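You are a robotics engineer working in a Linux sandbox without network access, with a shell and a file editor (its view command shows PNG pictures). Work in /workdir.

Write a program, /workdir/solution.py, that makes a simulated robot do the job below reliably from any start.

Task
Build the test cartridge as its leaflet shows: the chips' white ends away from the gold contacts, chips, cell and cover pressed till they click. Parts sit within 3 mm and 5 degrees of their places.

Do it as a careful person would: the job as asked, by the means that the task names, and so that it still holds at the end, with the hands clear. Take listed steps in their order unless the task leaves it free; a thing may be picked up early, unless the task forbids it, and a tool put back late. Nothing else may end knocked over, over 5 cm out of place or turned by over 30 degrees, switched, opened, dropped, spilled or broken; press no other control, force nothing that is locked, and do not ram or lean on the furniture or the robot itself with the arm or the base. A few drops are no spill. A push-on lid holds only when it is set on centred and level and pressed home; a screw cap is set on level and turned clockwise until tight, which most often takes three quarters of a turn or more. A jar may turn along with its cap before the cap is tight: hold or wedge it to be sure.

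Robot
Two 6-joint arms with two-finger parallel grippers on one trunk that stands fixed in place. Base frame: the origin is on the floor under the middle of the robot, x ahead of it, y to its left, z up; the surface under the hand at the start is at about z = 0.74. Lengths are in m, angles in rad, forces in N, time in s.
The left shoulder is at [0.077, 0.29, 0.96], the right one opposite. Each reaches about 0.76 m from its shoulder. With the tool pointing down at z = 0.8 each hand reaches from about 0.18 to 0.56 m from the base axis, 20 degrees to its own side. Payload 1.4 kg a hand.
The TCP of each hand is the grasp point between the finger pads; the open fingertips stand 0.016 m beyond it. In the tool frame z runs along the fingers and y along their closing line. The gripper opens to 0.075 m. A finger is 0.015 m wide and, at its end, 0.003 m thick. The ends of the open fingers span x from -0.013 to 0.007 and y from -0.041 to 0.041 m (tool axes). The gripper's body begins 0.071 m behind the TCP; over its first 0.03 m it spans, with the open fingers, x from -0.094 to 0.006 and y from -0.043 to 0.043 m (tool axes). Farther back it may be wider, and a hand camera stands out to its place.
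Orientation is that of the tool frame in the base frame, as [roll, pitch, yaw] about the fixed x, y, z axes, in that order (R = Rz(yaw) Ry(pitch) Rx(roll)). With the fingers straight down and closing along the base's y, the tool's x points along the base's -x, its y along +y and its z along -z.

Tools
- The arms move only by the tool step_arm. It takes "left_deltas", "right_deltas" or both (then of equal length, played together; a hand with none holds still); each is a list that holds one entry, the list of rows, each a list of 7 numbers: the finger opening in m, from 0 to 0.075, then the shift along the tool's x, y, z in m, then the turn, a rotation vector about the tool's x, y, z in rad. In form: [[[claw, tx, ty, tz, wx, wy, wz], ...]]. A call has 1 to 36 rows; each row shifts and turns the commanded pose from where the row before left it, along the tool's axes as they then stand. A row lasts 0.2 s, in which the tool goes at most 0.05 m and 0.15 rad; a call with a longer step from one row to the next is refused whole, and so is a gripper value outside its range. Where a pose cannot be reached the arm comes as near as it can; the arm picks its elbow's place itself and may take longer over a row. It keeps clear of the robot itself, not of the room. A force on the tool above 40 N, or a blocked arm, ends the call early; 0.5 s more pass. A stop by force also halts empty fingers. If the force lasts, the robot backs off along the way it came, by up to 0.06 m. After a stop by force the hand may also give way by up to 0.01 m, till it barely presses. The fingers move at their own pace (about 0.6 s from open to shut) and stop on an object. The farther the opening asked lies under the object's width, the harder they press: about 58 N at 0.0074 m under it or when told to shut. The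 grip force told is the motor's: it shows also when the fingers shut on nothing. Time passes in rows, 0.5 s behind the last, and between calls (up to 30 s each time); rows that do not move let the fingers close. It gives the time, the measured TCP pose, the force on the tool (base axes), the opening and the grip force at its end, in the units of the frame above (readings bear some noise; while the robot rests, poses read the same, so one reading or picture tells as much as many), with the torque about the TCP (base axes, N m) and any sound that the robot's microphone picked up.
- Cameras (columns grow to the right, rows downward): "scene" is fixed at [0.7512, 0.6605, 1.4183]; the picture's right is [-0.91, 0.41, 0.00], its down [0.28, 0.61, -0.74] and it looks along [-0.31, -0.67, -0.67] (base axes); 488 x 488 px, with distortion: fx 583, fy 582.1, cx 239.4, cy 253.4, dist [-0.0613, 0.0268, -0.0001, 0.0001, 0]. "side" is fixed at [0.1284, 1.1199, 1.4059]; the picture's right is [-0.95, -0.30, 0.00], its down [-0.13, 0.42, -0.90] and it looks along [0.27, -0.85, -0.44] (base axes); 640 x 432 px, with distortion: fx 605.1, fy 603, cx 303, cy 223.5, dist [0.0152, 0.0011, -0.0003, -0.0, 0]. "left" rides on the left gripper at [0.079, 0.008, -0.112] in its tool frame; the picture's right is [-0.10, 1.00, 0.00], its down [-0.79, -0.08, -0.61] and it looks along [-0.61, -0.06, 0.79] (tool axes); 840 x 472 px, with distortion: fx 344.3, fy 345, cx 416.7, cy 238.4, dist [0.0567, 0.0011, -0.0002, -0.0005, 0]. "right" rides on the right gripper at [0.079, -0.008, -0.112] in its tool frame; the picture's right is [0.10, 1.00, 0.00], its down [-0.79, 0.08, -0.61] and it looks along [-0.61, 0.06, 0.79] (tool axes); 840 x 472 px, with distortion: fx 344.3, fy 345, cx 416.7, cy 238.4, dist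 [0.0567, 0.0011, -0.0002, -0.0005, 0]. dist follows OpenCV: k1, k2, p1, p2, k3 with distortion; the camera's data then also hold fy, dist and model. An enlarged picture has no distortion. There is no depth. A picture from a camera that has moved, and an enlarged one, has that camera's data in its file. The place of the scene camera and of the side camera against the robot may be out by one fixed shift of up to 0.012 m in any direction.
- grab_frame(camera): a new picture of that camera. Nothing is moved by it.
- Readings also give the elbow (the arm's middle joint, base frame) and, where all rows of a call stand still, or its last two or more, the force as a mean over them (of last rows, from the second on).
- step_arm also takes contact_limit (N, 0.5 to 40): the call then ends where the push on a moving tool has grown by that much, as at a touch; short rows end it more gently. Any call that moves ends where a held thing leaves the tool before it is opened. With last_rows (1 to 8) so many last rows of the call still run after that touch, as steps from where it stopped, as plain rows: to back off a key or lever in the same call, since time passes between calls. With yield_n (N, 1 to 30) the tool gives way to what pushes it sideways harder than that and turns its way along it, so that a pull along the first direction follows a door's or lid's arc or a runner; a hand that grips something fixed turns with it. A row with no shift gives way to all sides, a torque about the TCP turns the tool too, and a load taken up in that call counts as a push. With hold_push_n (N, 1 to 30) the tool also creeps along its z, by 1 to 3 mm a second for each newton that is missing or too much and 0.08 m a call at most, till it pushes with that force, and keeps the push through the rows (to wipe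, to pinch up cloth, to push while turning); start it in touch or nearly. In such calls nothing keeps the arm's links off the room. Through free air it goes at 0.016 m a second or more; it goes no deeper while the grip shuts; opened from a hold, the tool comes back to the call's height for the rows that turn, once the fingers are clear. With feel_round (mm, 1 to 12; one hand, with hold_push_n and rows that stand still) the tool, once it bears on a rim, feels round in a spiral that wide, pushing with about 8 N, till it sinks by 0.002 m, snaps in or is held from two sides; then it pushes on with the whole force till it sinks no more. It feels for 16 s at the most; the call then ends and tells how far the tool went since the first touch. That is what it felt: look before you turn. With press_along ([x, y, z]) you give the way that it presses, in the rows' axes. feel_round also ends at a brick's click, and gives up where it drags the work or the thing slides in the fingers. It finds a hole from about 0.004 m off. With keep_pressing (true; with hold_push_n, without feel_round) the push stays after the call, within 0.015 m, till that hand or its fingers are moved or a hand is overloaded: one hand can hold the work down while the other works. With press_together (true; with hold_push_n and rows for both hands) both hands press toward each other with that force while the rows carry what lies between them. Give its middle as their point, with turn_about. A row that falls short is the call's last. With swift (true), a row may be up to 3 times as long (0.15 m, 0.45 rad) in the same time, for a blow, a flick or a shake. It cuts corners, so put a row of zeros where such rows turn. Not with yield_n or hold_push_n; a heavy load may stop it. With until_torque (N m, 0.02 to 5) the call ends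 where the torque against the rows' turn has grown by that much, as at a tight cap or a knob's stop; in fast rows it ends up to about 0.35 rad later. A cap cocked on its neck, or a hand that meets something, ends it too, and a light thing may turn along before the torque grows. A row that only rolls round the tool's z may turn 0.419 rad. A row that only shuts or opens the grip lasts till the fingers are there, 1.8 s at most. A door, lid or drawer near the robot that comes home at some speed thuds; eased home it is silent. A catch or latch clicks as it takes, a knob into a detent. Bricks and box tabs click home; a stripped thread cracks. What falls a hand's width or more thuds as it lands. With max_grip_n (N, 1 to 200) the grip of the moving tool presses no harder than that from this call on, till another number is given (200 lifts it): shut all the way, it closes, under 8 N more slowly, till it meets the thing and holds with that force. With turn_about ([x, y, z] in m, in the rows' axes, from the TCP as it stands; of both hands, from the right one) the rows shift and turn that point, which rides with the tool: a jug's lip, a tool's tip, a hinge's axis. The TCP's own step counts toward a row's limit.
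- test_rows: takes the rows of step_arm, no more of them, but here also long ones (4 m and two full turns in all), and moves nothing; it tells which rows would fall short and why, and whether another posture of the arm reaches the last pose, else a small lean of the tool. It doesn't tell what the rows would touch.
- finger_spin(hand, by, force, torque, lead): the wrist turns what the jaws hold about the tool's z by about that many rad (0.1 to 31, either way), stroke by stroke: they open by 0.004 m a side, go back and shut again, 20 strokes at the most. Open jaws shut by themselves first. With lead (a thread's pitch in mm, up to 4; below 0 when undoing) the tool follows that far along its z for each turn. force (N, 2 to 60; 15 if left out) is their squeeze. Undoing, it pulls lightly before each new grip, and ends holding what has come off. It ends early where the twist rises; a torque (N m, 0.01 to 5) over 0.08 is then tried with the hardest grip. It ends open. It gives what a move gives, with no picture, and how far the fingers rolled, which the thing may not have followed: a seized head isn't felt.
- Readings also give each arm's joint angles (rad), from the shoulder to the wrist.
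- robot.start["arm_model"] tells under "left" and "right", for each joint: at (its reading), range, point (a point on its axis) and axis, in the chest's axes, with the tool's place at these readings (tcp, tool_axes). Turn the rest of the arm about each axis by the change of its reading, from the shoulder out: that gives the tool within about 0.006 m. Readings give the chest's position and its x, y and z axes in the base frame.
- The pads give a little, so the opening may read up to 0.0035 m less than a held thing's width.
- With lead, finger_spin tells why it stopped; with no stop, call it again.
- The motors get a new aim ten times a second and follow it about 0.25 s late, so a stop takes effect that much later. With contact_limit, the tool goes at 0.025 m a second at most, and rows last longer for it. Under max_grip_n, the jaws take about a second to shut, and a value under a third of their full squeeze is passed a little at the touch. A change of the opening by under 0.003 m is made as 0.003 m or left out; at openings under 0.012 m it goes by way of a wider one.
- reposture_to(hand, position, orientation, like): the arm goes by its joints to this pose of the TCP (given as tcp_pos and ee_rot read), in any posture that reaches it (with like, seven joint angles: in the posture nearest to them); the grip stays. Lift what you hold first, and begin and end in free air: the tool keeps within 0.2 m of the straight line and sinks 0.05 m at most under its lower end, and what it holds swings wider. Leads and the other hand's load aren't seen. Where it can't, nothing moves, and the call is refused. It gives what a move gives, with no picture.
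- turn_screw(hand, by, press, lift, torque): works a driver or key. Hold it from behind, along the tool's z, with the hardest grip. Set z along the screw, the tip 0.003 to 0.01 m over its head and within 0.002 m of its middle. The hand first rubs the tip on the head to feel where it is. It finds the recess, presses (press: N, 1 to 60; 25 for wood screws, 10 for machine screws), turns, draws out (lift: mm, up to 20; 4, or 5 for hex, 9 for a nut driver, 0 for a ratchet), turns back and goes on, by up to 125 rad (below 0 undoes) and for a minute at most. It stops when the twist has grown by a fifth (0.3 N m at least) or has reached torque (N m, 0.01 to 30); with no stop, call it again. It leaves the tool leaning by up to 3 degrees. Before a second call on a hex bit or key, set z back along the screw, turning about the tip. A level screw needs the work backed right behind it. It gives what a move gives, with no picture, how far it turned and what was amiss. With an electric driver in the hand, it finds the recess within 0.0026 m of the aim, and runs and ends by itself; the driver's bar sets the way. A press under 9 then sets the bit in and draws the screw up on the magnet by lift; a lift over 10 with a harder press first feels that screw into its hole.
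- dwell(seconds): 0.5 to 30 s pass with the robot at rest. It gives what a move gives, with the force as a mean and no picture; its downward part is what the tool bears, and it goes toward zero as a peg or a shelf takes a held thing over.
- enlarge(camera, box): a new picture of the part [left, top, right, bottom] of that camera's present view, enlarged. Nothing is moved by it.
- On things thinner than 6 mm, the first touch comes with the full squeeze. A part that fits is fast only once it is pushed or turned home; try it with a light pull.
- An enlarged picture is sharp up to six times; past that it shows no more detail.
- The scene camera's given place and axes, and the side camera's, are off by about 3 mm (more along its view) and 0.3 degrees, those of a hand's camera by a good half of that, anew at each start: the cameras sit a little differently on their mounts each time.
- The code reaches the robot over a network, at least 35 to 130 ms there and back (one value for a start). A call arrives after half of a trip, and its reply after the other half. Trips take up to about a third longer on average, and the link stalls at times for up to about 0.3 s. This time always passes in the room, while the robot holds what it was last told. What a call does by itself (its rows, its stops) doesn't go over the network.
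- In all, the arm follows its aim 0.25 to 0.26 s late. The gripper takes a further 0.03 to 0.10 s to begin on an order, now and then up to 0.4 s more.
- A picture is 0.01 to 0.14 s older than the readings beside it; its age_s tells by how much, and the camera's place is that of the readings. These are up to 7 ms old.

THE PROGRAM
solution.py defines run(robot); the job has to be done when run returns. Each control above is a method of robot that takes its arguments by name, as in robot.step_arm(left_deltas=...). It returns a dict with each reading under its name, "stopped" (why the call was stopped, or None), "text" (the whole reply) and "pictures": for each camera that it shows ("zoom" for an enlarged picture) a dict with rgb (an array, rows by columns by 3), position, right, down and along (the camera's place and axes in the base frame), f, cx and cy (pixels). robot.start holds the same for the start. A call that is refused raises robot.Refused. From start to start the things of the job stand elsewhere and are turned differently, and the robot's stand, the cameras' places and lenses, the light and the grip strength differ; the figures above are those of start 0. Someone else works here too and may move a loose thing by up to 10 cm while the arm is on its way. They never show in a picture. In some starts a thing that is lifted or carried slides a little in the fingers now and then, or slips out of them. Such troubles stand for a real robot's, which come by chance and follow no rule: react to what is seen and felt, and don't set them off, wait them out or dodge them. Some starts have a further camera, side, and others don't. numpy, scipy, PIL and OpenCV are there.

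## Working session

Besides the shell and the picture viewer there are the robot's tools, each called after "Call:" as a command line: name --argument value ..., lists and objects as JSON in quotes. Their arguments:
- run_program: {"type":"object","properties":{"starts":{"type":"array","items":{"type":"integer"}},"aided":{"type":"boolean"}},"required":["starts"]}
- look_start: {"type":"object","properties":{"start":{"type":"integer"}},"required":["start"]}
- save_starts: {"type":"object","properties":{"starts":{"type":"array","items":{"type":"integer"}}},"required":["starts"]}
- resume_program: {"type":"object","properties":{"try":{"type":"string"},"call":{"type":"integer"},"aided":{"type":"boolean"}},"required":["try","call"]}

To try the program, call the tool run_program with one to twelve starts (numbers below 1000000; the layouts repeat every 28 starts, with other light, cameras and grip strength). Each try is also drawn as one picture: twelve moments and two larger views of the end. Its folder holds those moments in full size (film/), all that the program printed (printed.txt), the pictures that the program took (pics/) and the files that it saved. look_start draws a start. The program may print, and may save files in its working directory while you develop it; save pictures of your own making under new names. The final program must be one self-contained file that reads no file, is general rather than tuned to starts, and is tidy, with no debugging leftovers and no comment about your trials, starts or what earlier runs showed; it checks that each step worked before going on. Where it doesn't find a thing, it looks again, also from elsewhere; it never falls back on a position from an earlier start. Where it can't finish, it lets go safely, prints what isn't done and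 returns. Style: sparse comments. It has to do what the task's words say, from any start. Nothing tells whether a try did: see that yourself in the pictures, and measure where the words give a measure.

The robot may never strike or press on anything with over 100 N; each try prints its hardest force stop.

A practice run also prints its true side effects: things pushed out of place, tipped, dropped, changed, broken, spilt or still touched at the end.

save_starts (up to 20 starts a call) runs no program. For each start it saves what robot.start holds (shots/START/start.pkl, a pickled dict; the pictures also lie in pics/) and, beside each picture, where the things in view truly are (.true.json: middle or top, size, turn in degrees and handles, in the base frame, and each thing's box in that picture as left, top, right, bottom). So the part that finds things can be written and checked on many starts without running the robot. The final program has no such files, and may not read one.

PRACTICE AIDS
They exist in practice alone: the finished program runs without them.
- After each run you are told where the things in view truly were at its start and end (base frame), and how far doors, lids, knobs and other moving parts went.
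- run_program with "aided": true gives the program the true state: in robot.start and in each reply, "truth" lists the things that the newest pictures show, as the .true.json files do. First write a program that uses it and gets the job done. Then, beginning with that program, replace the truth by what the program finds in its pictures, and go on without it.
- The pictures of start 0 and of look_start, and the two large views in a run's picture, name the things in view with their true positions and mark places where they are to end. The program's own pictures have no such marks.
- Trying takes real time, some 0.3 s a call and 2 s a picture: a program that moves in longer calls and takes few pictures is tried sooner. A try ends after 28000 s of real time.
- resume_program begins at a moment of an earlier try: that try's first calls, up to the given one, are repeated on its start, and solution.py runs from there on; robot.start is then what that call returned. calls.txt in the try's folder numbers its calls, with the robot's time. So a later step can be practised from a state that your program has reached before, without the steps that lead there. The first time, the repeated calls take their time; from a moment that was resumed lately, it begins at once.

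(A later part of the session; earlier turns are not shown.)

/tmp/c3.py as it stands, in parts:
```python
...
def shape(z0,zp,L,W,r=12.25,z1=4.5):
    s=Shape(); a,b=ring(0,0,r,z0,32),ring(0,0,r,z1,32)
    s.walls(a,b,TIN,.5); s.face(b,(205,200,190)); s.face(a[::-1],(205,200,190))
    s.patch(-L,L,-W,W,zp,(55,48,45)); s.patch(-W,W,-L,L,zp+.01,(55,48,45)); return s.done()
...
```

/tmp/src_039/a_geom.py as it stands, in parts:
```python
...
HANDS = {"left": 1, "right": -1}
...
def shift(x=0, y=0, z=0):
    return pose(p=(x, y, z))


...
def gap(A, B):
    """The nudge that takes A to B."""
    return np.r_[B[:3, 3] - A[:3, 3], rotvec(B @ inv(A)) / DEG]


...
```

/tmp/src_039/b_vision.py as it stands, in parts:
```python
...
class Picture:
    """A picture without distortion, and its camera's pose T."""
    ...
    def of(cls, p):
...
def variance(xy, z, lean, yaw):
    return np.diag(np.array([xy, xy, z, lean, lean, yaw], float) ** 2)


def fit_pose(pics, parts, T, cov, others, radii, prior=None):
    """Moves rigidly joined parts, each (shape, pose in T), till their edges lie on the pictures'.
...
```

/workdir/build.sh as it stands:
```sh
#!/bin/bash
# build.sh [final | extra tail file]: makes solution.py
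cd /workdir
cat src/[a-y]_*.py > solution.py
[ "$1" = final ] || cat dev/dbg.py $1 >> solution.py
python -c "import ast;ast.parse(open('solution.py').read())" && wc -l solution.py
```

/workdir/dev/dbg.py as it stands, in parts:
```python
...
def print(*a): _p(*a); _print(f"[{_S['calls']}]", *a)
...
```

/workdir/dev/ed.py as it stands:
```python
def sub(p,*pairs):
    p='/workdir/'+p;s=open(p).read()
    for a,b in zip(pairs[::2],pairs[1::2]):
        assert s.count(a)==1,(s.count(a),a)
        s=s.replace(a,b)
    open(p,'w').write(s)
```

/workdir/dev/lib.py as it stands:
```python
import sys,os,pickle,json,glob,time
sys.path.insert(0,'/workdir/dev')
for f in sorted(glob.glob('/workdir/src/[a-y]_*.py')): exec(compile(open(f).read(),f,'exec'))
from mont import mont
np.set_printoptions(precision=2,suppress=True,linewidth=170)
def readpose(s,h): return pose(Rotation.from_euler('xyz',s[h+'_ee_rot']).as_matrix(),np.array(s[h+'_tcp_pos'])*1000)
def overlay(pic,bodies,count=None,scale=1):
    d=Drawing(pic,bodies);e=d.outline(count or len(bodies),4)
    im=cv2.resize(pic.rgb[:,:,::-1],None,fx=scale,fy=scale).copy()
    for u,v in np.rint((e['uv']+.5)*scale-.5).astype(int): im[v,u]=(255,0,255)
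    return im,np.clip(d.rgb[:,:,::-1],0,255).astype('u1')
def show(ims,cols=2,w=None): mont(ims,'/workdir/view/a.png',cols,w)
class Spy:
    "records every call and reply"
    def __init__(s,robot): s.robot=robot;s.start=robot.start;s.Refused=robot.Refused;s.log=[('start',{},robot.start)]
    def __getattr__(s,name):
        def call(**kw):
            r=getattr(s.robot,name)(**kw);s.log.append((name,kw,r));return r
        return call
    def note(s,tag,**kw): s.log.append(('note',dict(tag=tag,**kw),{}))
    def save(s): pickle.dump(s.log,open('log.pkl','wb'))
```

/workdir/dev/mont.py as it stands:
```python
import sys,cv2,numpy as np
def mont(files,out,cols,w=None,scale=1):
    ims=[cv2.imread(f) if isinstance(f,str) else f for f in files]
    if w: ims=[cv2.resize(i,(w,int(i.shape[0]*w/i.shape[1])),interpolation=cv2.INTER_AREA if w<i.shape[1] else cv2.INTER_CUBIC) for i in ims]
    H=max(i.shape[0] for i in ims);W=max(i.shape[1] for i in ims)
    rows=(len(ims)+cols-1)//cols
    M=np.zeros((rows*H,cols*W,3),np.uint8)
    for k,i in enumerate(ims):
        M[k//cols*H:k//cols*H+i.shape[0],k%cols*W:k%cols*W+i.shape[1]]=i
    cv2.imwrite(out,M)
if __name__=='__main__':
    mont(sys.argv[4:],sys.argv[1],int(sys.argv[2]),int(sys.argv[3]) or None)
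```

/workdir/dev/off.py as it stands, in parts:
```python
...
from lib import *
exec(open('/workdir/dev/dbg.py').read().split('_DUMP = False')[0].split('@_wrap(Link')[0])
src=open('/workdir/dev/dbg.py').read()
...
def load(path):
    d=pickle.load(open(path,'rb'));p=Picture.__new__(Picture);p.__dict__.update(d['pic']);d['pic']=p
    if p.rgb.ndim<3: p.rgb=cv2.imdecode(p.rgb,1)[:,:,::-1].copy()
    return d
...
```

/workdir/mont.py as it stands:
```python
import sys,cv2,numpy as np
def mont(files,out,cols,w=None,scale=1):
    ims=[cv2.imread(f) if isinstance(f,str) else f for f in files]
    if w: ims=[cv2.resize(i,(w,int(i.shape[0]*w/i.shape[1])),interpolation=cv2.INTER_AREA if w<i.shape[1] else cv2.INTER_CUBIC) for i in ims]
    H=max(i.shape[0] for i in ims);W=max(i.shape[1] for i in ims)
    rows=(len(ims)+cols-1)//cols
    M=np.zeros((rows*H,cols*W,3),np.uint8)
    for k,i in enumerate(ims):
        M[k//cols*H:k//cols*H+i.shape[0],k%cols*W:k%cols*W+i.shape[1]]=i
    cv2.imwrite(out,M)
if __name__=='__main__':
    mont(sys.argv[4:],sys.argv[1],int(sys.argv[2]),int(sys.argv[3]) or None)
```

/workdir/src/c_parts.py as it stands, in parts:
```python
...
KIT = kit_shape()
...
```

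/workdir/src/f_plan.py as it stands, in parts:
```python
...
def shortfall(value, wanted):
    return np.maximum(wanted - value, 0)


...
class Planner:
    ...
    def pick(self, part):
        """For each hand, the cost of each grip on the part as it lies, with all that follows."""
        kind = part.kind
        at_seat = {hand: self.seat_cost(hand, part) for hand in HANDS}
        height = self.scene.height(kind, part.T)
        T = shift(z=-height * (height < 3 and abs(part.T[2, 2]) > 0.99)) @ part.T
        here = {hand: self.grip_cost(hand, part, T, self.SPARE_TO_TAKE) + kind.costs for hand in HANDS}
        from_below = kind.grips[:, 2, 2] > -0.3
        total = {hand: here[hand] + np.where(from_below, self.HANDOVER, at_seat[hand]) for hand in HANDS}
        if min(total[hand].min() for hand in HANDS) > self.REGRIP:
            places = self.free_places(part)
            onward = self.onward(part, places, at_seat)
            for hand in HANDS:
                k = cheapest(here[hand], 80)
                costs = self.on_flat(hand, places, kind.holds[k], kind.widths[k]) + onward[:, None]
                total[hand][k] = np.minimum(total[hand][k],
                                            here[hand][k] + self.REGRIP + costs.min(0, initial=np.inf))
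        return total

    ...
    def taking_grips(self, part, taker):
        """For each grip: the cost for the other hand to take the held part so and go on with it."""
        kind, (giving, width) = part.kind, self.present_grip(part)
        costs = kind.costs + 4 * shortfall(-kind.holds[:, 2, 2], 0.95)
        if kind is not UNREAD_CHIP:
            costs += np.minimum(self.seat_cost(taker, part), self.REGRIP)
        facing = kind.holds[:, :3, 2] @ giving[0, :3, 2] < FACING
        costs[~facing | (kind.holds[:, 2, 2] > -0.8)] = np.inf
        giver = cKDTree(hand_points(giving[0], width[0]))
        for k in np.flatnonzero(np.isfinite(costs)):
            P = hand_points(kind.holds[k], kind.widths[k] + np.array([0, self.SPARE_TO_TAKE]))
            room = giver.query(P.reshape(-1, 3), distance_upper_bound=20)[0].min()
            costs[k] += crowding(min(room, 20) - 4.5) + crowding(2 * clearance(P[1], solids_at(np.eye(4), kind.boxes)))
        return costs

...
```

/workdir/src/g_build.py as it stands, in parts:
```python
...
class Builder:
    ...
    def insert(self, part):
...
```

```bash
cd /workdir && cat > /tmp/e4.py <<'EOF'
import sys; sys.path.insert(0,'/workdir/dev')
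from ed import sub
sub('src/f_plan.py','< FACING','< -0.2',
'''        from_below = kind.grips[:, 2, 2] > -0.3
        total = {hand: here[hand] + np.where(from_below, self.HANDOVER, at_seat[hand]) for hand in HANDS}
''','''        from_below = kind.grips[:, 2, 2]
        passing = self.HANDOVER + 15 * shortfall(from_below, 0.4)
        total = {hand: here[hand] + np.where(from_below > -0.3, passing, at_seat[hand]) for hand in HANDS}
''')
EOF
python /tmp/e4.py; ./build.sh; cut -c1-190 runs/043_start40/log.txt | grep -v "identify\|search\|FOUND" | head -120
```

```text
2271 solution.py
[  2] mount left [ 1.5  0.9 -1. ]
[  4] mount right [ 0.7 -0.6 -0.1]
[  5] kit [514.5  68.3 751. ] yaw 0 tilt 0 0.0
[  7] look left wide [-9.9  6.  -4.2  2.1  2.4 -2. ] 0.82 514
[ 19] PICK board [563.1 253.4 763.4] yaw 0 tilt 0 t=13 real=95
[ 21]   look left wide [-0.8 -6.9  0.8  0.9  1.3  0.5] 0.86 232
[ 24]   close left w 40.0 [565.8 254.7 783. ] yaw 98 tilt 150
[ 28]   home 2 [-0.1  1.7  1.9] [ 0.7 -0.4  0.5 -0.  -0.1  0.1] look 0.86
[ 30]   find board True [-0.2  0.4  0.   0.1 -0.1  0. ] 0.62 1408
[ 31]   gripped 37.7 [ 0.5 -1.2 -0.9 -0.1  0.1  0.1]
[ 33] INSERT board [562.8 249.2 776.2] yaw 9 tilt 0 t=49 real=128
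[ 40]   home 2 [ 0.6  1.2 -0.5] [ 0.1  0.3  1.7  0.  -0.5 -0.1] look 0.92
[ 42]   misfit [0.6 0.5 0.4] [ 0.3 -0.5  0.5  0.  -0.4 -0. ]
[ 45] misfit [0.6 0.3 0.2] [ 0.3 -0.5  0.3  0.1  0.2  0.1]
[ 45] PICK program chip [544.3 354.9 748.4] yaw -122 tilt 25 t=62 real=174
[ 48]   close left w 15.8 [543.  361.4 766.4] yaw 60 tilt 166
[ 52]   home 2 [-0.1  1.7  2.9] [-0.1 -0.7  0.2 -0.3 -0.1 -0.1] look 0.68
[ 55]   gripped 14.8 [-0.3  0.2 -0.6 -0.   0.1  0.3]
[ 57] LAY_DOWN program chip [541.2 355.5 759.8] yaw -123 tilt 24 t=78 real=204
[ 66] PICK program chip [545.5 314.7 751.5] yaw -180 tilt 0 t=87 real=222
[ 69]   close left w 36.5 [544.6 312.5 773.3] yaw 90 tilt 170
[ 73]   home 2 [-1.4  0.7  1.6] [ 1.   0.6  1.2 -0.1  0.1  0.3] look 0.87
[ 76]   gripped 35.7 [ 2.   0.5 -1.1 -0.1 -0.3  0.3]
[ 78] INSERT program chip [545.7 313.3 765. ] yaw -180 tilt 1 t=101 real=244
[ 83]   home 1  [-0.4 -0.1  2.1  0.1 -0.1 -0.2] look 0.89
[ 85]   misfit [1.2 5.3 0.1] [-1.1  0.   5.3 -0.  -0.1 -0.2]
[ 88]   *** heard: snap
[ 89]   bear True [ 5. -1.  6.] [-5.  2. 14.] [-4.  1. 15.] grip 42 [502.6 113.6 785.9] yaw -90 tilt 171
[ 92] misfit [0.2 0.7 0.3] [ 0.   0.1  0.7  0.2 -0.3  0.2]
[ 92] PICK memory chip [501.6 220.2 752.5] yaw 139 tilt 0 t=120 real=280
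[ 95]   close left w 15.8 [502.  220.7 770.8] yaw -41 tilt 175
[ 97]   home 1  [ 0.3  1.   1.2 -0.3  0.3 -0.3] look 0.84
[102]   gripped 14.8 [ 0.3  1.  -0.7 -0.1  0.4 -0.1]
[104] LAY_DOWN memory chip [503.5 219.2 765.7] yaw 139 tilt 1 t=133 real=300
[113] PICK memory chip [369.3 209.  741. ] yaw 60 tilt 0 t=144 real=317
[116]   close left w 15.8 [367.9 206.7 762.3] yaw 60 tilt 165
[120]   home 2 [0.6 1.2 2. ] [-0.  -0.3 -0.4  0.  -0.1 -0. ] look 0.91
[123]   gripped 14.8 [ 0.6 -0.9 -1.1  0.2 -0.  -0.2]
[125] INSERT memory chip [367.4 207.4 756.1] yaw 60 tilt 1 t=160 real=340
[132]   home 2 [0.1 0.8 1.9] [-0.1 -0.1 -0.5  0.   0.2 -0.1] look 0.80
[134]   misfit [0.2 5.  0.1] [-0.2  0.1  5.  -0.1 -0.1 -0.1]
[137]   *** heard: snap
[138]   bear True [ 1. -1.  6.] [ 4. -2. 14.] [ 3. -2. 14.] grip 54 [502.   67.1 785.3] yaw -0 tilt 164
[141] misfit [0.6 1.  0.2] [ 0.5  0.   1.  -0.1  0.2 -0.2]
[141] PICK big chip [390.   -2.4 750.4] yaw 87 tilt 180 t=179 real=376
[144]   close left w 15.8 [389.3  -1.9 756.6] yaw -93 tilt 174
[146]   home 1  [ 0.5  1.1  2.  -0.2  0.2 -0.1] look 0.84
[149]   gripped 15.1 [-0.1  1.5 -0.5 -0.3 -0.1 -0.1]
[151] HAND_OVER big chip [389.5  -2.7 763.3] yaw 87 tilt 179 t=192 real=395
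[156]   look right wide [0. 0. 0. 0. 0. 0.] 0.75 18
[158]   look again right wide [0. 0. 0. 0. 0. 0.] 0.74 18
[159]   read True big chip -> picture chip [10.4  1.7  1.9 -0.  -1.   0.3]
[159]   close right w 36.5 [379.8 -12.4 859.7] yaw 88 tilt 104
[161]   home 1  [-0.1 -1.1  0.1 -0.3  0.2 -0.1] look 0.74
[164]   gripped 36.0 [ 0.4 -0.2  0.4 -0.2  0.1 -0.5]
[168] LAY_DOWN picture chip [379.2   7.  863. ] yaw 120 tilt 106 t=223 real=439
[170]   look right wide [-8.8 -6.1 -1.9  0.1 -0.4 -0.7] 0.85 1007
[179] PICK picture chip [369.   -1.7 741.4] yaw 61 tilt 0 t=237 real=463
[183]   close left w 36.5 [367.   -0.3 763. ] yaw -29 tilt 165
[185]   home 1  [-0.4  0.2  1.8  0.1  0.  -0.3] look 0.86
[188]   gripped 35.7 [-0.5  0.3 -0.8 -0.   0.1  0.1]
[190] INSERT picture chip [368.8  -1.4 755.3] yaw 61 tilt 1 t=255 real=489
[197]   home 2 [0.8 1.3 1.8] [ 0.2  0.1 -0.1  0.1 -0.3 -0.1] look 0.80
[199]   misfit [0.1 5.1 0.4] [ 0.   0.   5.1  0.3 -0.3 -0.1]
[202]   *** heard: snap
[203]   bear True [ 2. -0.  6.] [ 1. -1. 11.] [ 4. -1. 15.] grip 42 [504.1  92.7 785.9] yaw -90 tilt 166
[206] misfit [0.5 0.6 0.4] [ 0.3  0.1  0.6  0.3 -0.3  0.5]
[206] PICK logic chip [470.4 -56.4 758.1] yaw -0 tilt 0 t=274 real=527
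[209]   close left w 26.4 [469.8 -53.1 780.4] yaw -90 tilt 150
[211]   home 1  [ 0.4  0.1  1.9  0.6 -0.3 -0.1] look 0.92
[214]   gripped 27.3 [ 0.1  0.  -1.5  0.5 -0.6  0.1]
[216] INSERT logic chip [469.7 -57.1 774. ] yaw -0 tilt 2 t=284 real=548
[218]   look left wide [ 4.4 -3.   0.7 -0.1  0.   0.9] 0.83 1063
[225]   home 2 [3.8 0.4 3.6] [-0.1 -0.1 -0.8  0.  -0.1  0.6] look 0.72
[227]   misfit [0.3 4.7 0.3] [-0.1  0.2  4.7  0.2 -0.2  0.7]
[230]   *** heard: snap
[231]   bear True [1. 0. 6.] [-0.  1. 11.] [ 2.  0. 13.] grip 42 [503.9  51.9 786.7] yaw -89 tilt 152
[234] misfit [0.6 0.1 0.6] [ 0.4  0.1  0.1  0.5 -0.2  1. ]
[234] PICK coin cell [ 470.7 -126.6  761.3] yaw 0 tilt 1 t=303 real=597
[237]   look right wide [ 6.6 -2.6  1.5  0.1 -0.4  1.1] 0.82 283
[240]   close right w 24.6 [ 469.8 -131.8  779.2] yaw 90 tilt 144
[242]   home 1  [ 0.1 -0.3  2.  -0.4 -0.   0.1] look 0.84
[245]   gripped 23.2 [ 0.8 -0.3 -0.7 -0.3 -0.2  0.1]
[247] INSERT coin cell [ 469.5 -126.3  776. ] yaw 0 tilt 4 t=322 real=622
[258]   home 4 [0.1 1.9 2. ] [-1.   0.3 -1.2] [ 0.8 -0.3 -0.9] [0.1 0.2 0.8 0.1 0.1 0.1] look 0.86
[260]   misfit [0.3 1.5 0.4] [0.2 0.1 1.5 0.3 0.2 0.1]
[264]   *** heard: snap
[265]   bear True [ 0. -0.  3.] [4. 2. 8.] [5. 3. 9.] [ 3.  1. 12.] grip 42 [506.5  21.9 779.8] yaw 90 tilt 145
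[268] misfit [0.5 0.4 0.7] [-0.  -0.3  0.4  0.7  0.1  0.6]
[268] PICK cover [ 561.8 -115.3  752.7] yaw 0 tilt 0 t=347 real=674
[270]   look right wide [ 3.8  4.4  0.4 -0.6  1.1  1. ] 0.83 150
[273]   close right w 58.0 [ 562.7 -119.3  774.4] yaw -90 tilt 145
[275]   home 1  [ 0.5  1.   2.8 -0.1 -0.2  0.2] look 0.83
[280]   gripped 57.7 [-0.2  0.8 -0.8 -0.2 -0.1  0.1]
[282] LAY_DOWN cover [ 562.1 -116.8  763.3] yaw -0 tilt 1 t=366 real=704
[291] PICK cover [ 333.9 -106.2  740.7] yaw 15 tilt 0 t=377 real=724
[294]   look left wide [ 7.  -4.4 -2.2 -0.1 -0.2  0.5] 0.97 303
[297]   close left w 58.0 [ 333.  -103.   764.1] yaw -75 tilt 160
[301]   home 2 [ 4.  -0.7  2.2] [ 0.2 -0.3 -1.2 -0.2  0.  -0.2] look 0.97
[304]   gripped 57.7 [-0.5 -0.7  0.4 -0.2  0.  -0.2]
[306] INSERT cover [ 330.  -105.2  753.3] yaw 14 tilt 0 t=401 real=755
[317]   home 4 [3.9 0.8 1.9] [-0.5 -0.9  0.5] [-1.   0.2 -0.1] [-0.2  0.1  0.7 -0.1 -0.1  0. ] look 0.87
[319]   misfit [0.2 1.7 0.1] [ 0.1 -0.1  1.7  0.  -0.1  0. ]
[321]   *** heard: snap
[322]   bear True [-3.  1.  4.] [ 3. -1. 12.] grip 42 [499.6  70.3 779.6] yaw -90 tilt 160
[325] misfit [0.5 0.5 0.1] [ 0.1 -0.3  0.5 -0.   0.1  0.1]
[325] RECOVER t=423 real=800
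[327] The cartridge is built.
[327] real 805 {'step_arm': 422, 'enlarge': 168, 'grab_frame': 64} cpu 70
```

View /workdir/runs/045_start47/film.png

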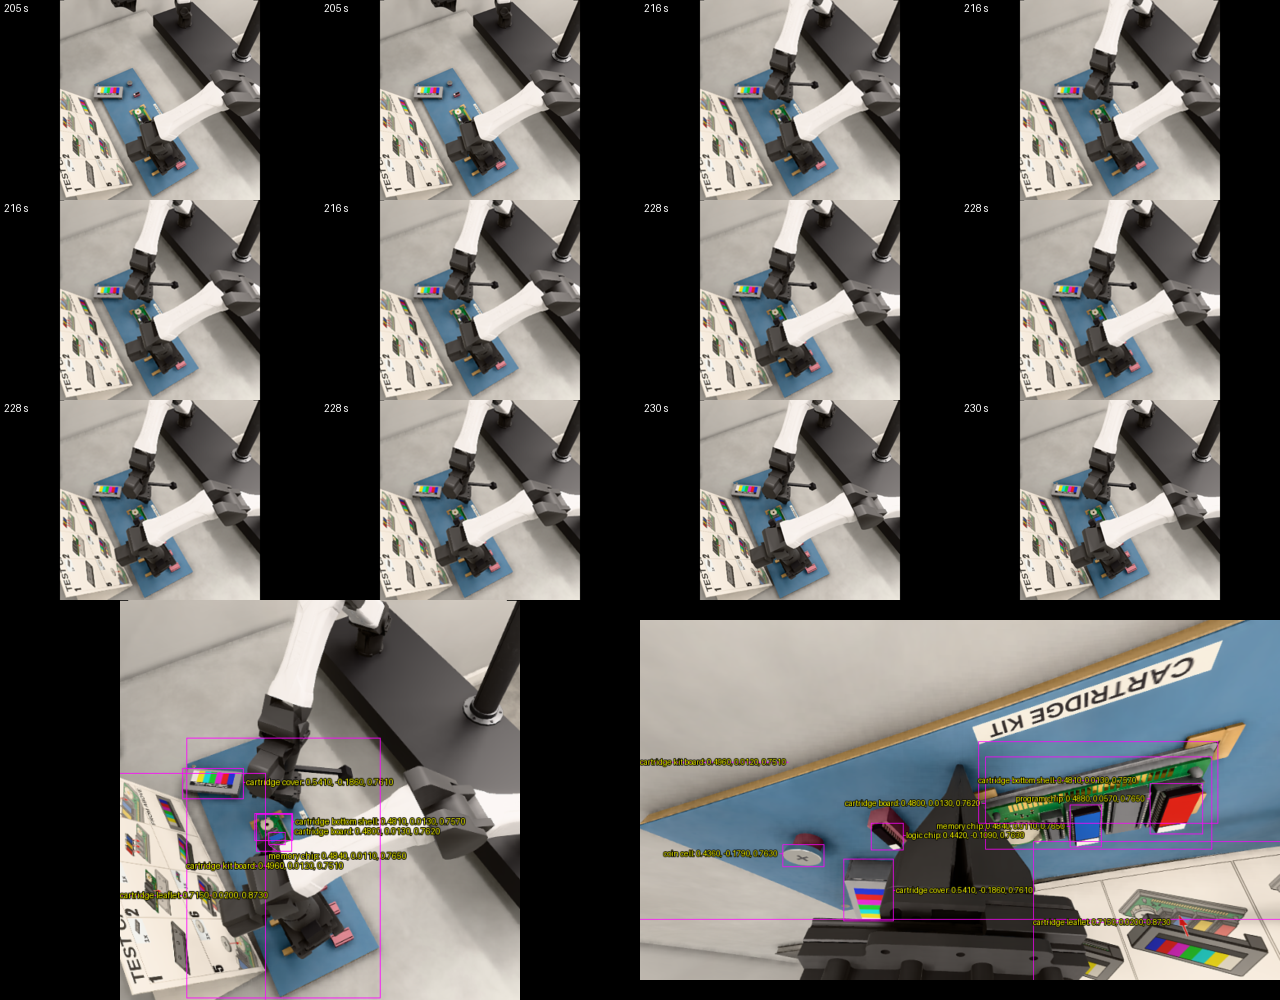

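```bash
cd /workdir && ls runs/043_start40/film | tr '\n' ' '; cat > /tmp/t.py <<'EOF'
import sys,time; sys.path.insert(0,'/workdir/dev')
from off import *
import glob
out=sys.stdout.write
st=pickle.load(open('/workdir/runs/043_start40/start.pkl','rb'))
kit=shift(514.5,68.3,751)
for f in sorted(glob.glob('/workdir/runs/043_start40/film/*')):
    im=cv2.imread(f)
    if im is None or im.shape[:2]!=(488,488): continue
    pic=Picture.of(dict(st['pictures']['scene'],rgb=im[:,:,::-1].copy()))
    fit=fit_pose([pic],[(KIT,np.eye(4))],kit,variance(5,0.1,0.05,1),[],(8,4,2,1))
    out(f'{f[-22:]} {gap(kit,fit.T)} {fit.score:.2f}\n')
EOF
cd /tmp && python t.py
```

```text
00_0s.png 01_17s.png 02_36s.png 03_61s.png 04_87s.png 05_116s.png 06_140s.png 07_184s.png 08_236s.png 09_294s.png 10_356s.png 11_429s.png 
```

```bash
cd /workdir && python -c "
import cv2;print(cv2.imread('runs/043_start40/film/00_0s.png').shape)"; rm -f view/a.png; python mont.py view/a.png 4 480 runs/043_start40/film/*.png
```

```text
(400, 640, 3)
```

View /workdir/view/a.png

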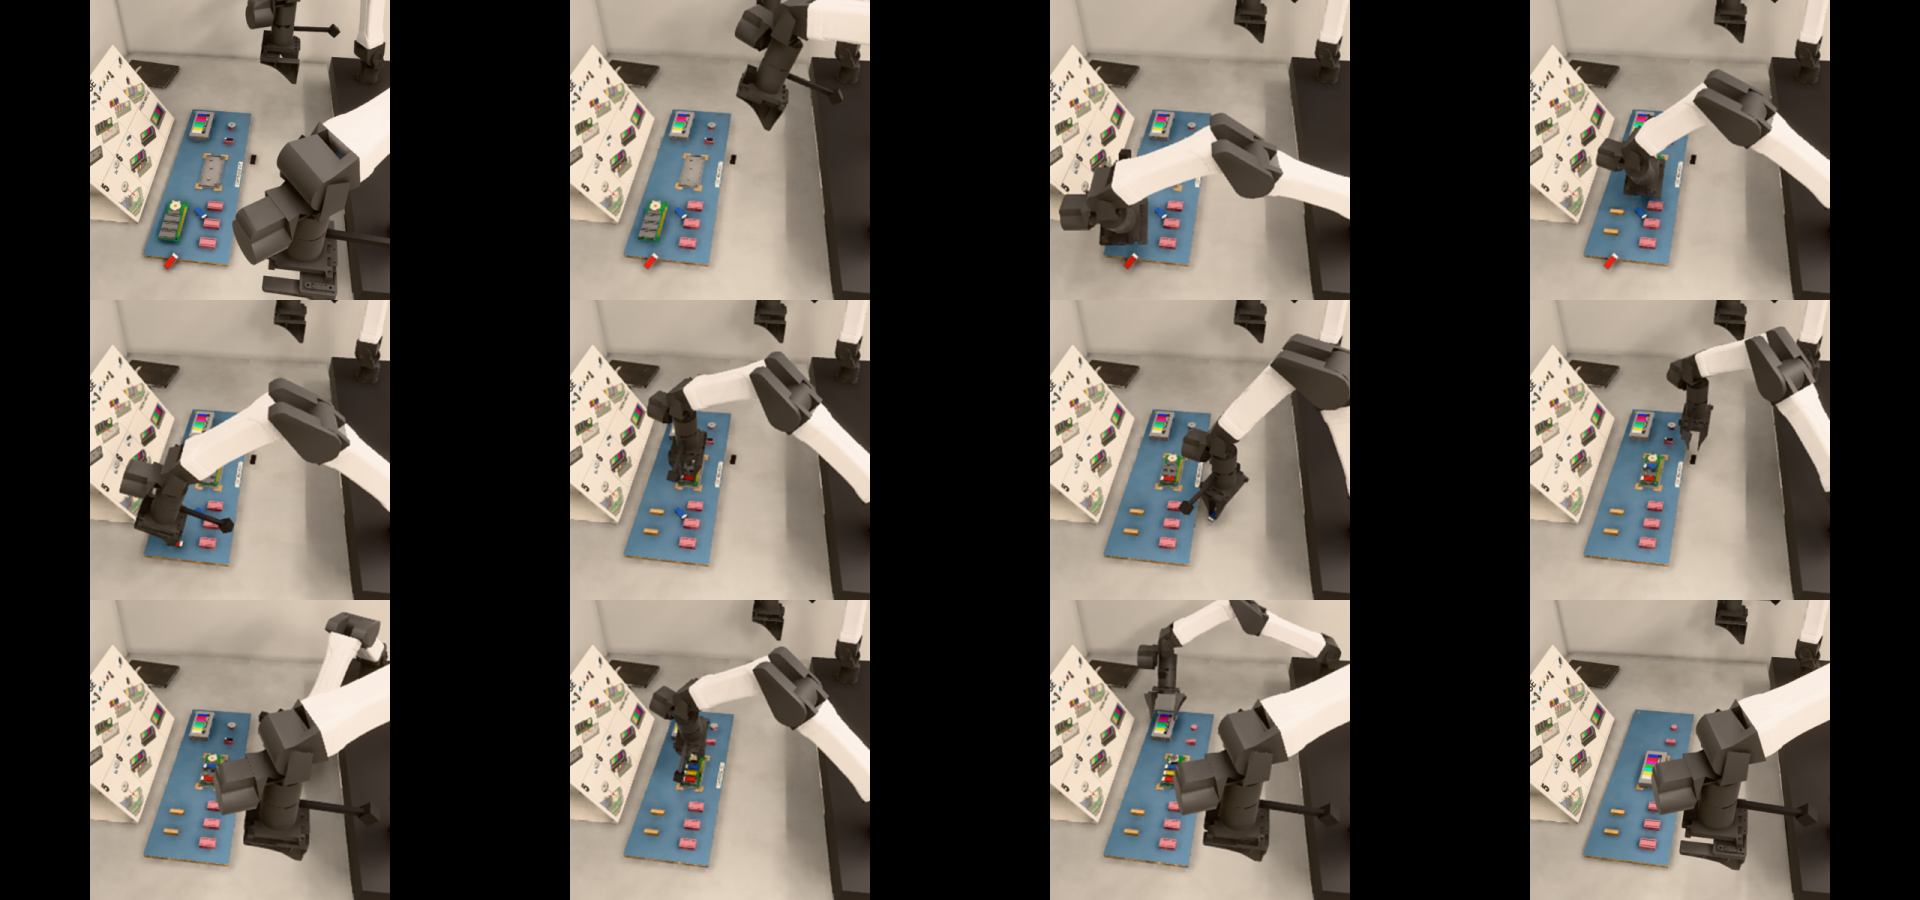

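```bash
cd /workdir && python - <<'EOF'
import cv2,glob,numpy as np
fs=sorted(glob.glob('runs/043_start40/film/*.png'));ims=[cv2.imread(f,0).astype('f4') for f in fs]
for name,(x0,y0,x1,y1) in dict(near=(262,338,300,362),far=(250,140,345,152),side=(188,320,205,350)).items():
    t=cv2.resize(ims[1][y0:y1,x0:x1],None,fx=8,fy=8,interpolation=cv2.INTER_CUBIC);o=[]
    for im in ims:
        w=cv2.resize(im[y0-5:y1+5,x0-5:x1+5],None,fx=8,fy=8,interpolation=cv2.INTER_CUBIC)
        _,m,_,p=cv2.minMaxLoc(cv2.matchTemplate(w,t,cv2.TM_CCOEFF_NORMED));o.append(f'({(p[0]-40)/8:.1f},{(p[1]-40)/8:.1f})' if m>.9 else '-')
    print(name,*o)
EOF
```

```text
near (2.9,0.9) (0.0,0.0) (0.0,0.0) (0.2,0.0) (-0.1,0.0) (0.0,0.0) (0.5,0.0) (0.5,0.0) (0.5,0.0) (0.2,1.5) (0.2,1.6) (2.5,2.2)
far (-0.2,-0.1) (0.0,0.0) (-0.1,0.0) - - - (0.0,0.0) - (0.1,0.0) - - -
side (-1.4,0.4) (0.0,0.0) - (-0.1,0.0) (-0.4,-0.5) (-0.1,-0.1) (-0.1,0.0) (-0.4,0.0) (-0.1,0.0) (-0.1,0.0) (-0.1,0.1) (-1.5,0.4)
```

Call:
run_program --starts '[70,75,52,53,54,55,56,57,58,59,60,61]'

```text
start 70: the program ran to its end; ended at 503 s after 384 calls; force stops 0; side effects: none; picture: runs/047_start70/film.png
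truly, at the start (base frame, m): cartridge board middle [0.573, 0.205, 0.767], turned -90.0 degrees; program chip middle [0.406, 0.081, 0.749], turned -55.0 degrees; picture chip middle [0.433, 0.032, 0.756], turned 94.0 degrees; memory chip middle [0.452, 0.128, 0.764], turned 92.0 degrees; logic chip middle [0.48, -0.105, 0.763], turned -90.0 degrees; coin cell middle [0.48, -0.175, 0.763], turned -90.0 degrees; cartridge cover middle [0.573, -0.165, 0.761], turned -90.0 degrees; cartridge bottom shell middle [0.51, 0.02, 0.757], turned -90.0 degrees; cartridge kit board middle [0.525, 0.02, 0.751], turned -90.0 degrees
truly, at the end (base frame, m): cartridge board middle [0.511, 0.02, 0.762], turned -90.0 degrees; program chip middle [0.515, 0.065, 0.765], turned -90.0 degrees; picture chip middle [0.515, 0.042, 0.765], turned -90.0 degrees; memory chip middle [0.515, 0.019, 0.765], turned -90.0 degrees; logic chip middle [0.515, 0.0, 0.766], turned -90.0 degrees; coin cell middle [0.517, -0.022, 0.765], turned -90.0 degrees; cartridge cover middle [0.511, 0.02, 0.764], turned -90.0 degrees
[188] Trouble: the big chip could not be gripped where it lay
[384] The cartridge is built.

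start 75: the program ran to its end; ended at 461 s after 341 calls; force stops 0; side effects: none; picture: runs/047_start75/film.png
truly, at the start (base frame, m): cartridge board middle [0.523, 0.205, 0.767], turned -90.0 degrees; program chip middle [0.381, 0.046, 0.756], turned -30.0 degrees; picture chip middle [0.46, 0.186, 0.764], turned 93.0 degrees; memory chip middle [0.385, 0.24, 0.756], turned 25.0 degrees; logic chip middle [0.43, -0.105, 0.763], turned -90.0 degrees; coin cell middle [0.43, -0.175, 0.763], turned -90.0 degrees; cartridge cover middle [0.535, -0.174, 0.761], turned 149.0 degrees
truly, at the end (base frame, m): cartridge board middle [0.463, 0.019, 0.762], turned -91.0 degrees; program chip middle [0.468, 0.064, 0.766], turned -91.0 degrees; picture chip middle [0.467, 0.041, 0.765], turned -90.0 degrees; memory chip middle [0.467, 0.018, 0.765], turned -91.0 degrees; logic chip middle [0.467, 0.0, 0.765], turned -91.0 degrees; coin cell middle [0.469, -0.023, 0.765], turned -91.0 degrees; cartridge cover middle [0.463, 0.019, 0.764], turned -90.0 degrees
[63] Trouble: the board slipped out of the fingers
[341] The cartridge is built.

start 52: the program ran to its end; ended at 366 s after 284 calls; force stops 0; side effects: none; picture: runs/047_start52/film.png
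truly, at the start (base frame, m): cartridge board middle [0.573, 0.105, 0.767], turned -90.0 degrees; program chip middle [0.44, -0.058, 0.756], turned -61.0 degrees; picture chip middle [0.396, 0.152, 0.745], turned -150.0 degrees; memory chip middle [0.417, -0.116, 0.752], turned -81.0 degrees; logic chip middle [0.48, -0.205, 0.763], turned -90.0 degrees; coin cell middle [0.48, -0.275, 0.763], turned -90.0 degrees; cartridge cover middle [0.6, -0.176, 0.761], turned -97.0 degrees; cartridge bottom shell middle [0.51, -0.08, 0.757], turned -90.0 degrees; cartridge kit board middle [0.525, -0.08, 0.751], turned -90.0 degrees; cartridge leaflet middle [0.765, -0.08, 0.873], turned -90.0 degrees
truly, at the end (base frame, m): cartridge board middle [0.511, -0.08, 0.762], turned -90.0 degrees; program chip middle [0.515, -0.035, 0.765], turned -90.0 degrees; picture chip middle [0.515, -0.058, 0.765], turned -90.0 degrees; memory chip middle [0.515, -0.081, 0.765], turned -90.0 degrees; logic chip middle [0.515, -0.1, 0.766], turned -90.0 degrees; coin cell middle [0.517, -0.122, 0.765], turned -90.0 degrees; cartridge cover middle [0.51, -0.08, 0.764], turned -90.0 degrees; cartridge bottom shell middle [0.51, -0.08, 0.757], turned -90.0 degrees
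[284] The cartridge is built.

start 53: the program ran to its end; ended at 331 s after 258 calls; force stops 0; side effects: none; picture: runs/047_start53/film.png
truly, at the start (base frame, m): cartridge board middle [0.573, 0.205, 0.767], turned -90.0 degrees; program chip middle [0.437, 0.223, 0.756], turned 115.0 degrees; picture chip middle [0.5, 0.296, 0.756], turned -136.0 degrees; memory chip middle [0.437, 0.008, 0.756], turned 153.0 degrees; logic chip middle [0.48, -0.105, 0.763], turned -90.0 degrees; coin cell middle [0.48, -0.175, 0.763], turned -90.0 degrees; cartridge cover middle [0.581, -0.107, 0.761], turned 169.0 degrees
truly, at the end (base frame, m): cartridge board middle [0.51, 0.02, 0.762], turned -90.0 degrees; program chip middle [0.515, 0.065, 0.766], turned -90.0 degrees; picture chip middle [0.515, 0.042, 0.766], turned -90.0 degrees; memory chip middle [0.515, 0.019, 0.765], turned -90.0 degrees; logic chip middle [0.515, 0.0, 0.766], turned -90.0 degrees; coin cell middle [0.516, -0.022, 0.765], turned -90.0 degrees; cartridge cover middle [0.511, 0.02, 0.764], turned -90.0 degrees
[258] The cartridge is built.

start 54: the program ran to its end; ended at 395 s after 314 calls; force stops 0; side effects: none; picture: runs/047_start54/film.png
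truly, at the start (base frame, m): cartridge board middle [0.523, 0.205, 0.767], turned -90.0 degrees; program chip middle [0.386, 0.09, 0.756], turned -151.0 degrees; picture chip middle [0.609, 0.282, 0.745], turned 46.0 degrees; memory chip middle [0.465, 0.115, 0.756], turned 77.0 degrees; logic chip middle [0.43, -0.105, 0.763], turned -90.0 degrees; coin cell middle [0.43, -0.175, 0.763], turned -90.0 degrees; cartridge cover middle [0.525, -0.109, 0.761], turned -21.0 degrees
truly, at the end (base frame, m): cartridge board middle [0.46, 0.019, 0.762], turned -90.0 degrees; program chip middle [0.464, 0.064, 0.766], turned -90.0 degrees; picture chip middle [0.465, 0.041, 0.765], turned -90.0 degrees; memory chip middle [0.465, 0.018, 0.765], turned -90.0 degrees; logic chip middle [0.465, 0.0, 0.765], turned -90.0 degrees; coin cell middle [0.466, -0.023, 0.765], turned -90.0 degrees; cartridge cover middle [0.46, 0.02, 0.764], turned -90.0 degrees
[253] Trouble: the cover is not where it was
[314] The cartridge is built.

start 55: the program ran to its end; ended at 500 s after 351 calls; force stops 0; side effects: none; picture: runs/047_start55/film.png
truly, at the start (base frame, m): cartridge board middle [0.573, 0.205, 0.767], turned -90.0 degrees; program chip middle [0.42, 0.068, 0.754], turned -118.0 degrees; picture chip middle [0.439, -0.058, 0.756], turned 140.0 degrees; memory chip middle [0.45, 0.15, 0.756], turned -170.0 degrees; logic chip middle [0.48, -0.105, 0.763], turned -90.0 degrees; coin cell middle [0.48, -0.175, 0.763], turned -90.0 degrees; cartridge cover middle [0.587, -0.181, 0.761], turned 96.0 degrees; cartridge bottom shell middle [0.51, 0.02, 0.757], turned -90.0 degrees; cartridge kit board middle [0.525, 0.02, 0.751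], turned -90.0 degrees
truly, at the end (base frame, m): cartridge board middle [0.511, 0.019, 0.762], turned -90.0 degrees; program chip middle [0.515, 0.064, 0.765], turned -90.0 degrees; picture chip middle [0.515, 0.041, 0.765], turned -90.0 degrees; memory chip middle [0.515, 0.018, 0.765], turned -90.0 degrees; logic chip middle [0.515, 0.0, 0.765], turned -91.0 degrees; coin cell middle [0.517, -0.023, 0.765], turned -90.0 degrees; cartridge cover middle [0.511, 0.02, 0.764], turned -90.0 degrees
[54] Trouble: the program chip is not where it was
[351] The cartridge is built.

start 56: the program ran to its end; ended at 506 s after 377 calls; force stops 0; side effects: none; picture: runs/047_start56/film.png
truly, at the start (base frame, m): cartridge board middle [0.573, 0.205, 0.767], turned -90.0 degrees; program chip middle [0.508, 0.334, 0.745], turned 136.0 degrees; picture chip middle [0.398, -0.062, 0.745], turned -159.0 degrees; memory chip middle [0.401, 0.173, 0.745], turned 10.0 degrees; logic chip middle [0.48, -0.105, 0.763], turned -90.0 degrees; coin cell middle [0.48, -0.175, 0.763], turned -90.0 degrees; cartridge cover middle [0.591, -0.155, 0.761], turned -45.0 degrees; cartridge bottom shell middle [0.51, 0.02, 0.757], turned -90.0 degrees; cartridge kit board middle [0.525, 0.02, 0.751], turned -90.0 degrees
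truly, at the end (base frame, m): cartridge board middle [0.511, 0.019, 0.762], turned -90.0 degrees; program chip middle [0.515, 0.064, 0.765], turned -90.0 degrees; picture chip middle [0.515, 0.042, 0.765], turned -90.0 degrees; memory chip middle [0.515, 0.018, 0.766], turned -90.0 degrees; logic chip middle [0.515, 0.0, 0.765], turned -90.0 degrees; coin cell middle [0.517, -0.023, 0.765], turned -90.0 degrees; cartridge cover middle [0.51, 0.02, 0.764], turned -90.0 degrees
[377] The cartridge is built.

start 57: the program ran to its end; ended at 466 s after 356 calls; force stops 0; side effects: none; picture: runs/047_start57/film.png
truly, at the start (base frame, m): cartridge board middle [0.573, 0.205, 0.767], turned -90.0 degrees; program chip middle [0.396, -0.086, 0.745], turned -179.0 degrees; picture chip middle [0.415, 0.075, 0.752], turned -104.0 degrees; memory chip middle [0.564, 0.287, 0.756], turned -80.0 degrees; logic chip middle [0.48, -0.105, 0.763], turned -90.0 degrees; coin cell middle [0.48, -0.175, 0.763], turned -90.0 degrees; cartridge cover middle [0.59, -0.192, 0.761], turned -130.0 degrees; cartridge bottom shell middle [0.51, 0.02, 0.757], turned -90.0 degrees; cartridge kit board middle [0.525, 0.02, 0.751], turned -90.0 degrees
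truly, at the end (base frame, m): cartridge board middle [0.511, 0.02, 0.762], turned -90.0 degrees; program chip middle [0.515, 0.065, 0.765], turned -90.0 degrees; picture chip middle [0.515, 0.042, 0.765], turned -90.0 degrees; memory chip middle [0.515, 0.019, 0.765], turned -90.0 degrees; logic chip middle [0.515, 0.0, 0.765], turned -90.0 degrees; coin cell middle [0.516, -0.022, 0.765], turned -90.0 degrees; cartridge cover middle [0.511, 0.02, 0.764], turned -90.0 degrees
[356] The cartridge is built.

start 58: the program ran to its end; ended at 496 s after 349 calls; force stops 0; side effects: none; picture: runs/047_start58/film.png
truly, at the start (base frame, m): cartridge board middle [0.573, 0.155, 0.767], turned -90.0 degrees; program chip middle [0.383, 0.184, 0.745], turned 171.0 degrees; picture chip middle [0.431, -0.057, 0.756], turned 38.0 degrees; memory chip middle [0.442, 0.003, 0.756], turned 148.0 degrees; logic chip middle [0.48, -0.155, 0.763], turned -90.0 degrees; coin cell middle [0.48, -0.225, 0.763], turned -90.0 degrees; cartridge cover middle [0.598, -0.049, 0.761], turned 79.0 degrees
truly, at the end (base frame, m): cartridge board middle [0.511, -0.031, 0.762], turned -90.0 degrees; program chip middle [0.515, 0.015, 0.766], turned -90.0 degrees; picture chip middle [0.515, -0.009, 0.765], turned -90.0 degrees; memory chip middle [0.515, -0.032, 0.765], turned -90.0 degrees; logic chip middle [0.515, -0.05, 0.765], turned -90.0 degrees; coin cell middle [0.516, -0.073, 0.765], turned -90.0 degrees; cartridge cover middle [0.51, -0.03, 0.764], turned -90.0 degrees; order board middle [0.475, 0.32, 0.575], turned -90.0 degrees
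[349] The cartridge is built.

start 59: the program ran to its end; ended at 549 s after 403 calls; force stops 0; side effects: none; picture: runs/047_start59/film.png
truly, at the start (base frame, m): cartridge board middle [0.573, 0.255, 0.767], turned -90.0 degrees; program chip middle [0.435, 0.209, 0.756], turned -86.0 degrees; picture chip middle [0.397, 0.015, 0.745], turned 151.0 degrees; memory chip middle [0.527, 0.374, 0.745], turned -35.0 degrees; logic chip middle [0.48, -0.055, 0.763], turned -90.0 degrees; coin cell middle [0.48, -0.125, 0.763], turned -90.0 degrees; cartridge cover middle [0.598, 0.055, 0.761], turned -96.0 degrees
truly, at the end (base frame, m): cartridge board middle [0.51, 0.07, 0.762], turned -90.0 degrees; program chip middle [0.514, 0.115, 0.765], turned -90.0 degrees; picture chip middle [0.514, 0.092, 0.765], turned -91.0 degrees; memory chip middle [0.514, 0.069, 0.765], turned -90.0 degrees; logic chip middle [0.514, 0.05, 0.766], turned -89.0 degrees; coin cell middle [0.516, 0.028, 0.765], turned -90.0 degrees; cartridge cover middle [0.51, 0.07, 0.764], turned -90.0 degrees
[102] Trouble: the chip's label cannot be read
[365] Trouble: stopped in row 1 (left hand): the held thing left the tool; the commanded pose is now the measured one
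[403] The cartridge is built.

start 60: the program ran to its end; ended at 375 s after 286 calls; force stops 0; side effects: none; picture: runs/047_start60/film.png
truly, at the start (base frame, m): cartridge board middle [0.573, 0.205, 0.767], turned -90.0 degrees; program chip middle [0.568, 0.289, 0.756], turned 103.0 degrees; picture chip middle [0.436, 0.122, 0.756], turned -99.0 degrees; memory chip middle [0.435, 0.204, 0.756], turned -121.0 degrees; logic chip middle [0.48, -0.105, 0.763], turned -90.0 degrees; coin cell middle [0.48, -0.175, 0.763], turned -90.0 degrees; cartridge cover middle [0.601, -0.135, 0.761], turned 76.0 degrees
truly, at the end (base frame, m): cartridge board middle [0.51, 0.019, 0.762], turned -90.0 degrees; program chip middle [0.514, 0.064, 0.765], turned -90.0 degrees; picture chip middle [0.514, 0.041, 0.765], turned -90.0 degrees; memory chip middle [0.515, 0.018, 0.765], turned -90.0 degrees; logic chip middle [0.514, 0.0, 0.765], turned -90.0 degrees; coin cell middle [0.516, -0.023, 0.765], turned -90.0 degrees; cartridge cover middle [0.51, 0.02, 0.764], turned -90.0 degrees
[286] The cartridge is built.

start 61: the program ran to its end; ended at 377 s after 291 calls; force stops 0; side effects: none; picture: runs/047_start61/film.png
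truly, at the start (base frame, m): cartridge board middle [0.523, 0.205, 0.767], turned -90.0 degrees; program chip middle [0.466, 0.327, 0.745], turned -58.0 degrees; picture chip middle [0.378, 0.184, 0.756], turned 146.0 degrees; memory chip middle [0.388, 0.255, 0.756], turned 18.0 degrees; logic chip middle [0.43, -0.105, 0.763], turned -90.0 degrees; coin cell middle [0.43, -0.175, 0.763], turned -90.0 degrees; cartridge cover middle [0.523, -0.165, 0.761], turned -90.0 degrees
truly, at the end (base frame, m): cartridge board middle [0.46, 0.019, 0.763], turned -90.0 degrees; program chip middle [0.464, 0.064, 0.765], turned -90.0 degrees; picture chip middle [0.464, 0.041, 0.766], turned -90.0 degrees; memory chip middle [0.464, 0.018, 0.767], turned -89.0 degrees; logic chip middle [0.465, 0.0, 0.767], turned -90.0 degrees; coin cell middle [0.466, -0.023, 0.767], turned -90.0 degrees; cartridge cover middle [0.46, 0.02, 0.765], turned -90.0 degrees
[250] Trouble: the cover is not where it was
[291] The cartridge is built.
```

```bash
cd /workdir; cut -c1-170 runs/047_start61/log.txt | grep -v "identify\|search\|FOUND" | grep "misfit\|bear\|heard\|INSERT\|Trouble\|PRESS\|TEXT"; echo; sed -n '/PICK cover/,$p' runs/047_start61/log.txt | cut -c1-170
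```

```text
[ 32] INSERT board [531.3 195.4 777.8] yaw -0 tilt 0 t=40 real=99
[ 41]   misfit [0.6 0.3 0.3] [-0.4  0.5  0.3  0.1 -0.3  0. ]
[ 44] misfit [0.5 0.2 0.1] [-0.4 -0.2  0.2  0.  -0.  -0.1]
[ 56] INSERT memory chip [397.  247.5 766.8] yaw 108 tilt 0 t=70 real=171
[ 67]   misfit [0.3 4.5 0.5] [ 0.2  0.1  4.5  0.4 -0.1  0.1]
[ 70]   *** heard: snap
[ 71]   bear True [ 2. -1.  7.] [ 3. -1. 14.] [ 4. -1. 16.] grip 41 [473.4  13.4 786.3] yaw -90 tilt 165
[ 74] misfit [0.4 0.2 0.1] [0.4 0.  0.2 0.1 0.  0.1]
[ 86] INSERT picture chip [386.4 176.5 766. ] yaw -124 tilt 0 t=108 real=260
[ 97]   misfit [0.8 4.9 0.2] [-0.8  0.   4.9  0.1 -0.2  0. ]
[100]   *** heard: snap
[101]   bear True [ 1. -2.  8.] [-2.  3. 13.] [ 1.  1. 17.] grip 52 [472.   34.7 786.3] yaw 0 tilt 170
[104] misfit [0.5 0.4 0.2] [-0.5  0.1  0.4  0.2  0.1  0. ]
[161] INSERT program chip [338.  -59.3 753.8] yaw 13 tilt 0 t=214 real=461
[176]   misfit [0.5 4.4 0.2] [-0.4  0.   4.4 -0.1 -0.2 -0.4]
[179]   *** heard: snap
[180]   bear True [ 2. -2.  7.] [-1.  1. 12.] [ 0.  0. 15.] grip 41 [472.6  58.5 787.2] yaw -90 tilt 171
[183] misfit [0.2 0.2 0.2] [-0.2 -0.   0.2 -0.2  0.1 -0.3]
[194] INSERT logic chip [ 439.3 -113.2  773.6] yaw 1 tilt 2 t=255 real=565
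[209]   misfit [0.4 4.8 1.1] [ 0.3 -0.1  4.8 -1.  -0.3 -0.2]
[211]   *** heard: snap
[212]   bear True [3. 3. 6.] [ 4.  3. 10.] grip 41 [472.7  -8.2 785.3] yaw 90 tilt 166
[215] misfit [0.4 0.8 0.4] [ 0.4  0.1  0.8  0.   0.4 -0. ]
[225] INSERT coin cell [ 438.7 -183.4  777.2] yaw 1 tilt 4 t=291 real=654
[238]   misfit [0.3 1.6 0.4] [ 0.1 -0.2  1.6 -0.1  0.4  0.2]
[241]   *** heard: snap
[242]   bear True [0. 0. 6.] [ 0.  1. 15.] [-1. -1. 19.] grip 40 [474.5 -30.7 780.8] yaw 90 tilt 159
[245] misfit [0.5 0.6 0.2] [-0.  -0.4  0.6  0.2  0.1  0.2]
[250] Trouble: the cover is not where it was
[270] INSERT cover [546.5 -91.5 767.2] yaw 1 tilt 0 t=349 real=770
[281]   misfit [0.2 1.7 0.3] [ 0.1 -0.1  1.7  0.1 -0.3 -0.1]
[285]   *** heard: snap
[286]   bear True [-3. -3.  3.] [ 3.  1. 13.] [ 1. -1. 16.] [ 0. -1. 20.] grip 41 [469.6   8.5 784.2] yaw 90 tilt 155
[289] misfit [0.8 2.  1.3] [ 0.3 -0.6  2.  -1.3 -0.  -0.1]

[245] PICK cover [ 533.3 -171.8  751.6] yaw 0 tilt 0 t=314 real=708
[248]   find cover False [-5.8 16.5  5.9 -1.1  0.1  0.9] 0.08 23
[250]   find cover False [ 3.3 12.4  6.8 -0.3  0.3 12.8] 0.08 25
[250] Trouble: the cover is not where it was
[250] RECOVER t=318 real=722
[253] kit [485.3  12.8 751. ] yaw 0 tilt 0 0.1
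[254] search right [ 473.8 -173.2  897.9] yaw -0 tilt 170
[256] find cover False [-0.1 -0.4 -1.  -0.1 -0.6  0.4] 0.11 69
[257] find cover False [ 0.  -1.5 -0.3 -0.   0.2  0.9] 0.01 4
[258] FOUND cover [546.9 -90.6 751.6] yaw 1 tilt 0
[258] identify cover [549.3 -76.8 751. ] True (1.5s)
[258] PICK cover [546.9 -90.6 751.6] yaw 1 tilt 0 t=330 real=745
[261]   close right w 58.0 [547.2 -93.2 775.6] yaw 91 tilt 155
[265]   home 2 [-0.9  1.5  1.1] [0.6 1.1 1.2 0.1 0.1 0. ] look 0.88
[268]   gripped 57.7 [-1.  -0.6 -1.5  0.1  0.   0. ]
[270] INSERT cover [546.5 -91.5 767.2] yaw 1 tilt 0 t=349 real=770
[273]   find cover True [ 0.2  0.2 -6.9 -0.  -0.3 -0. ] 0.93 371
[279]   home 3 [-0.9 -1.5  2.3] [ 1.2  0.7 -0. ] [ 0.6  0.4 -0.7  0.  -0.2 -0.1] look 0.79
[281]   misfit [0.2 1.7 0.3] [ 0.1 -0.1  1.7  0.1 -0.3 -0.1]
[285]   *** heard: snap
[286]   bear True [-3. -3.  3.] [ 3.  1. 13.] [ 1. -1. 16.] [ 0. -1. 20.] grip 41 [469.6   8.5 784.2] yaw 90 tilt 155
[289] misfit [0.8 2.  1.3] [ 0.3 -0.6  2.  -1.3 -0.  -0.1]
[289] RECOVER t=371 real=820
[291] The cartridge is built.
[291] real 825 {'step_arm': 467, 'enlarge': 215, 'grab_frame': 66} cpu 53
```

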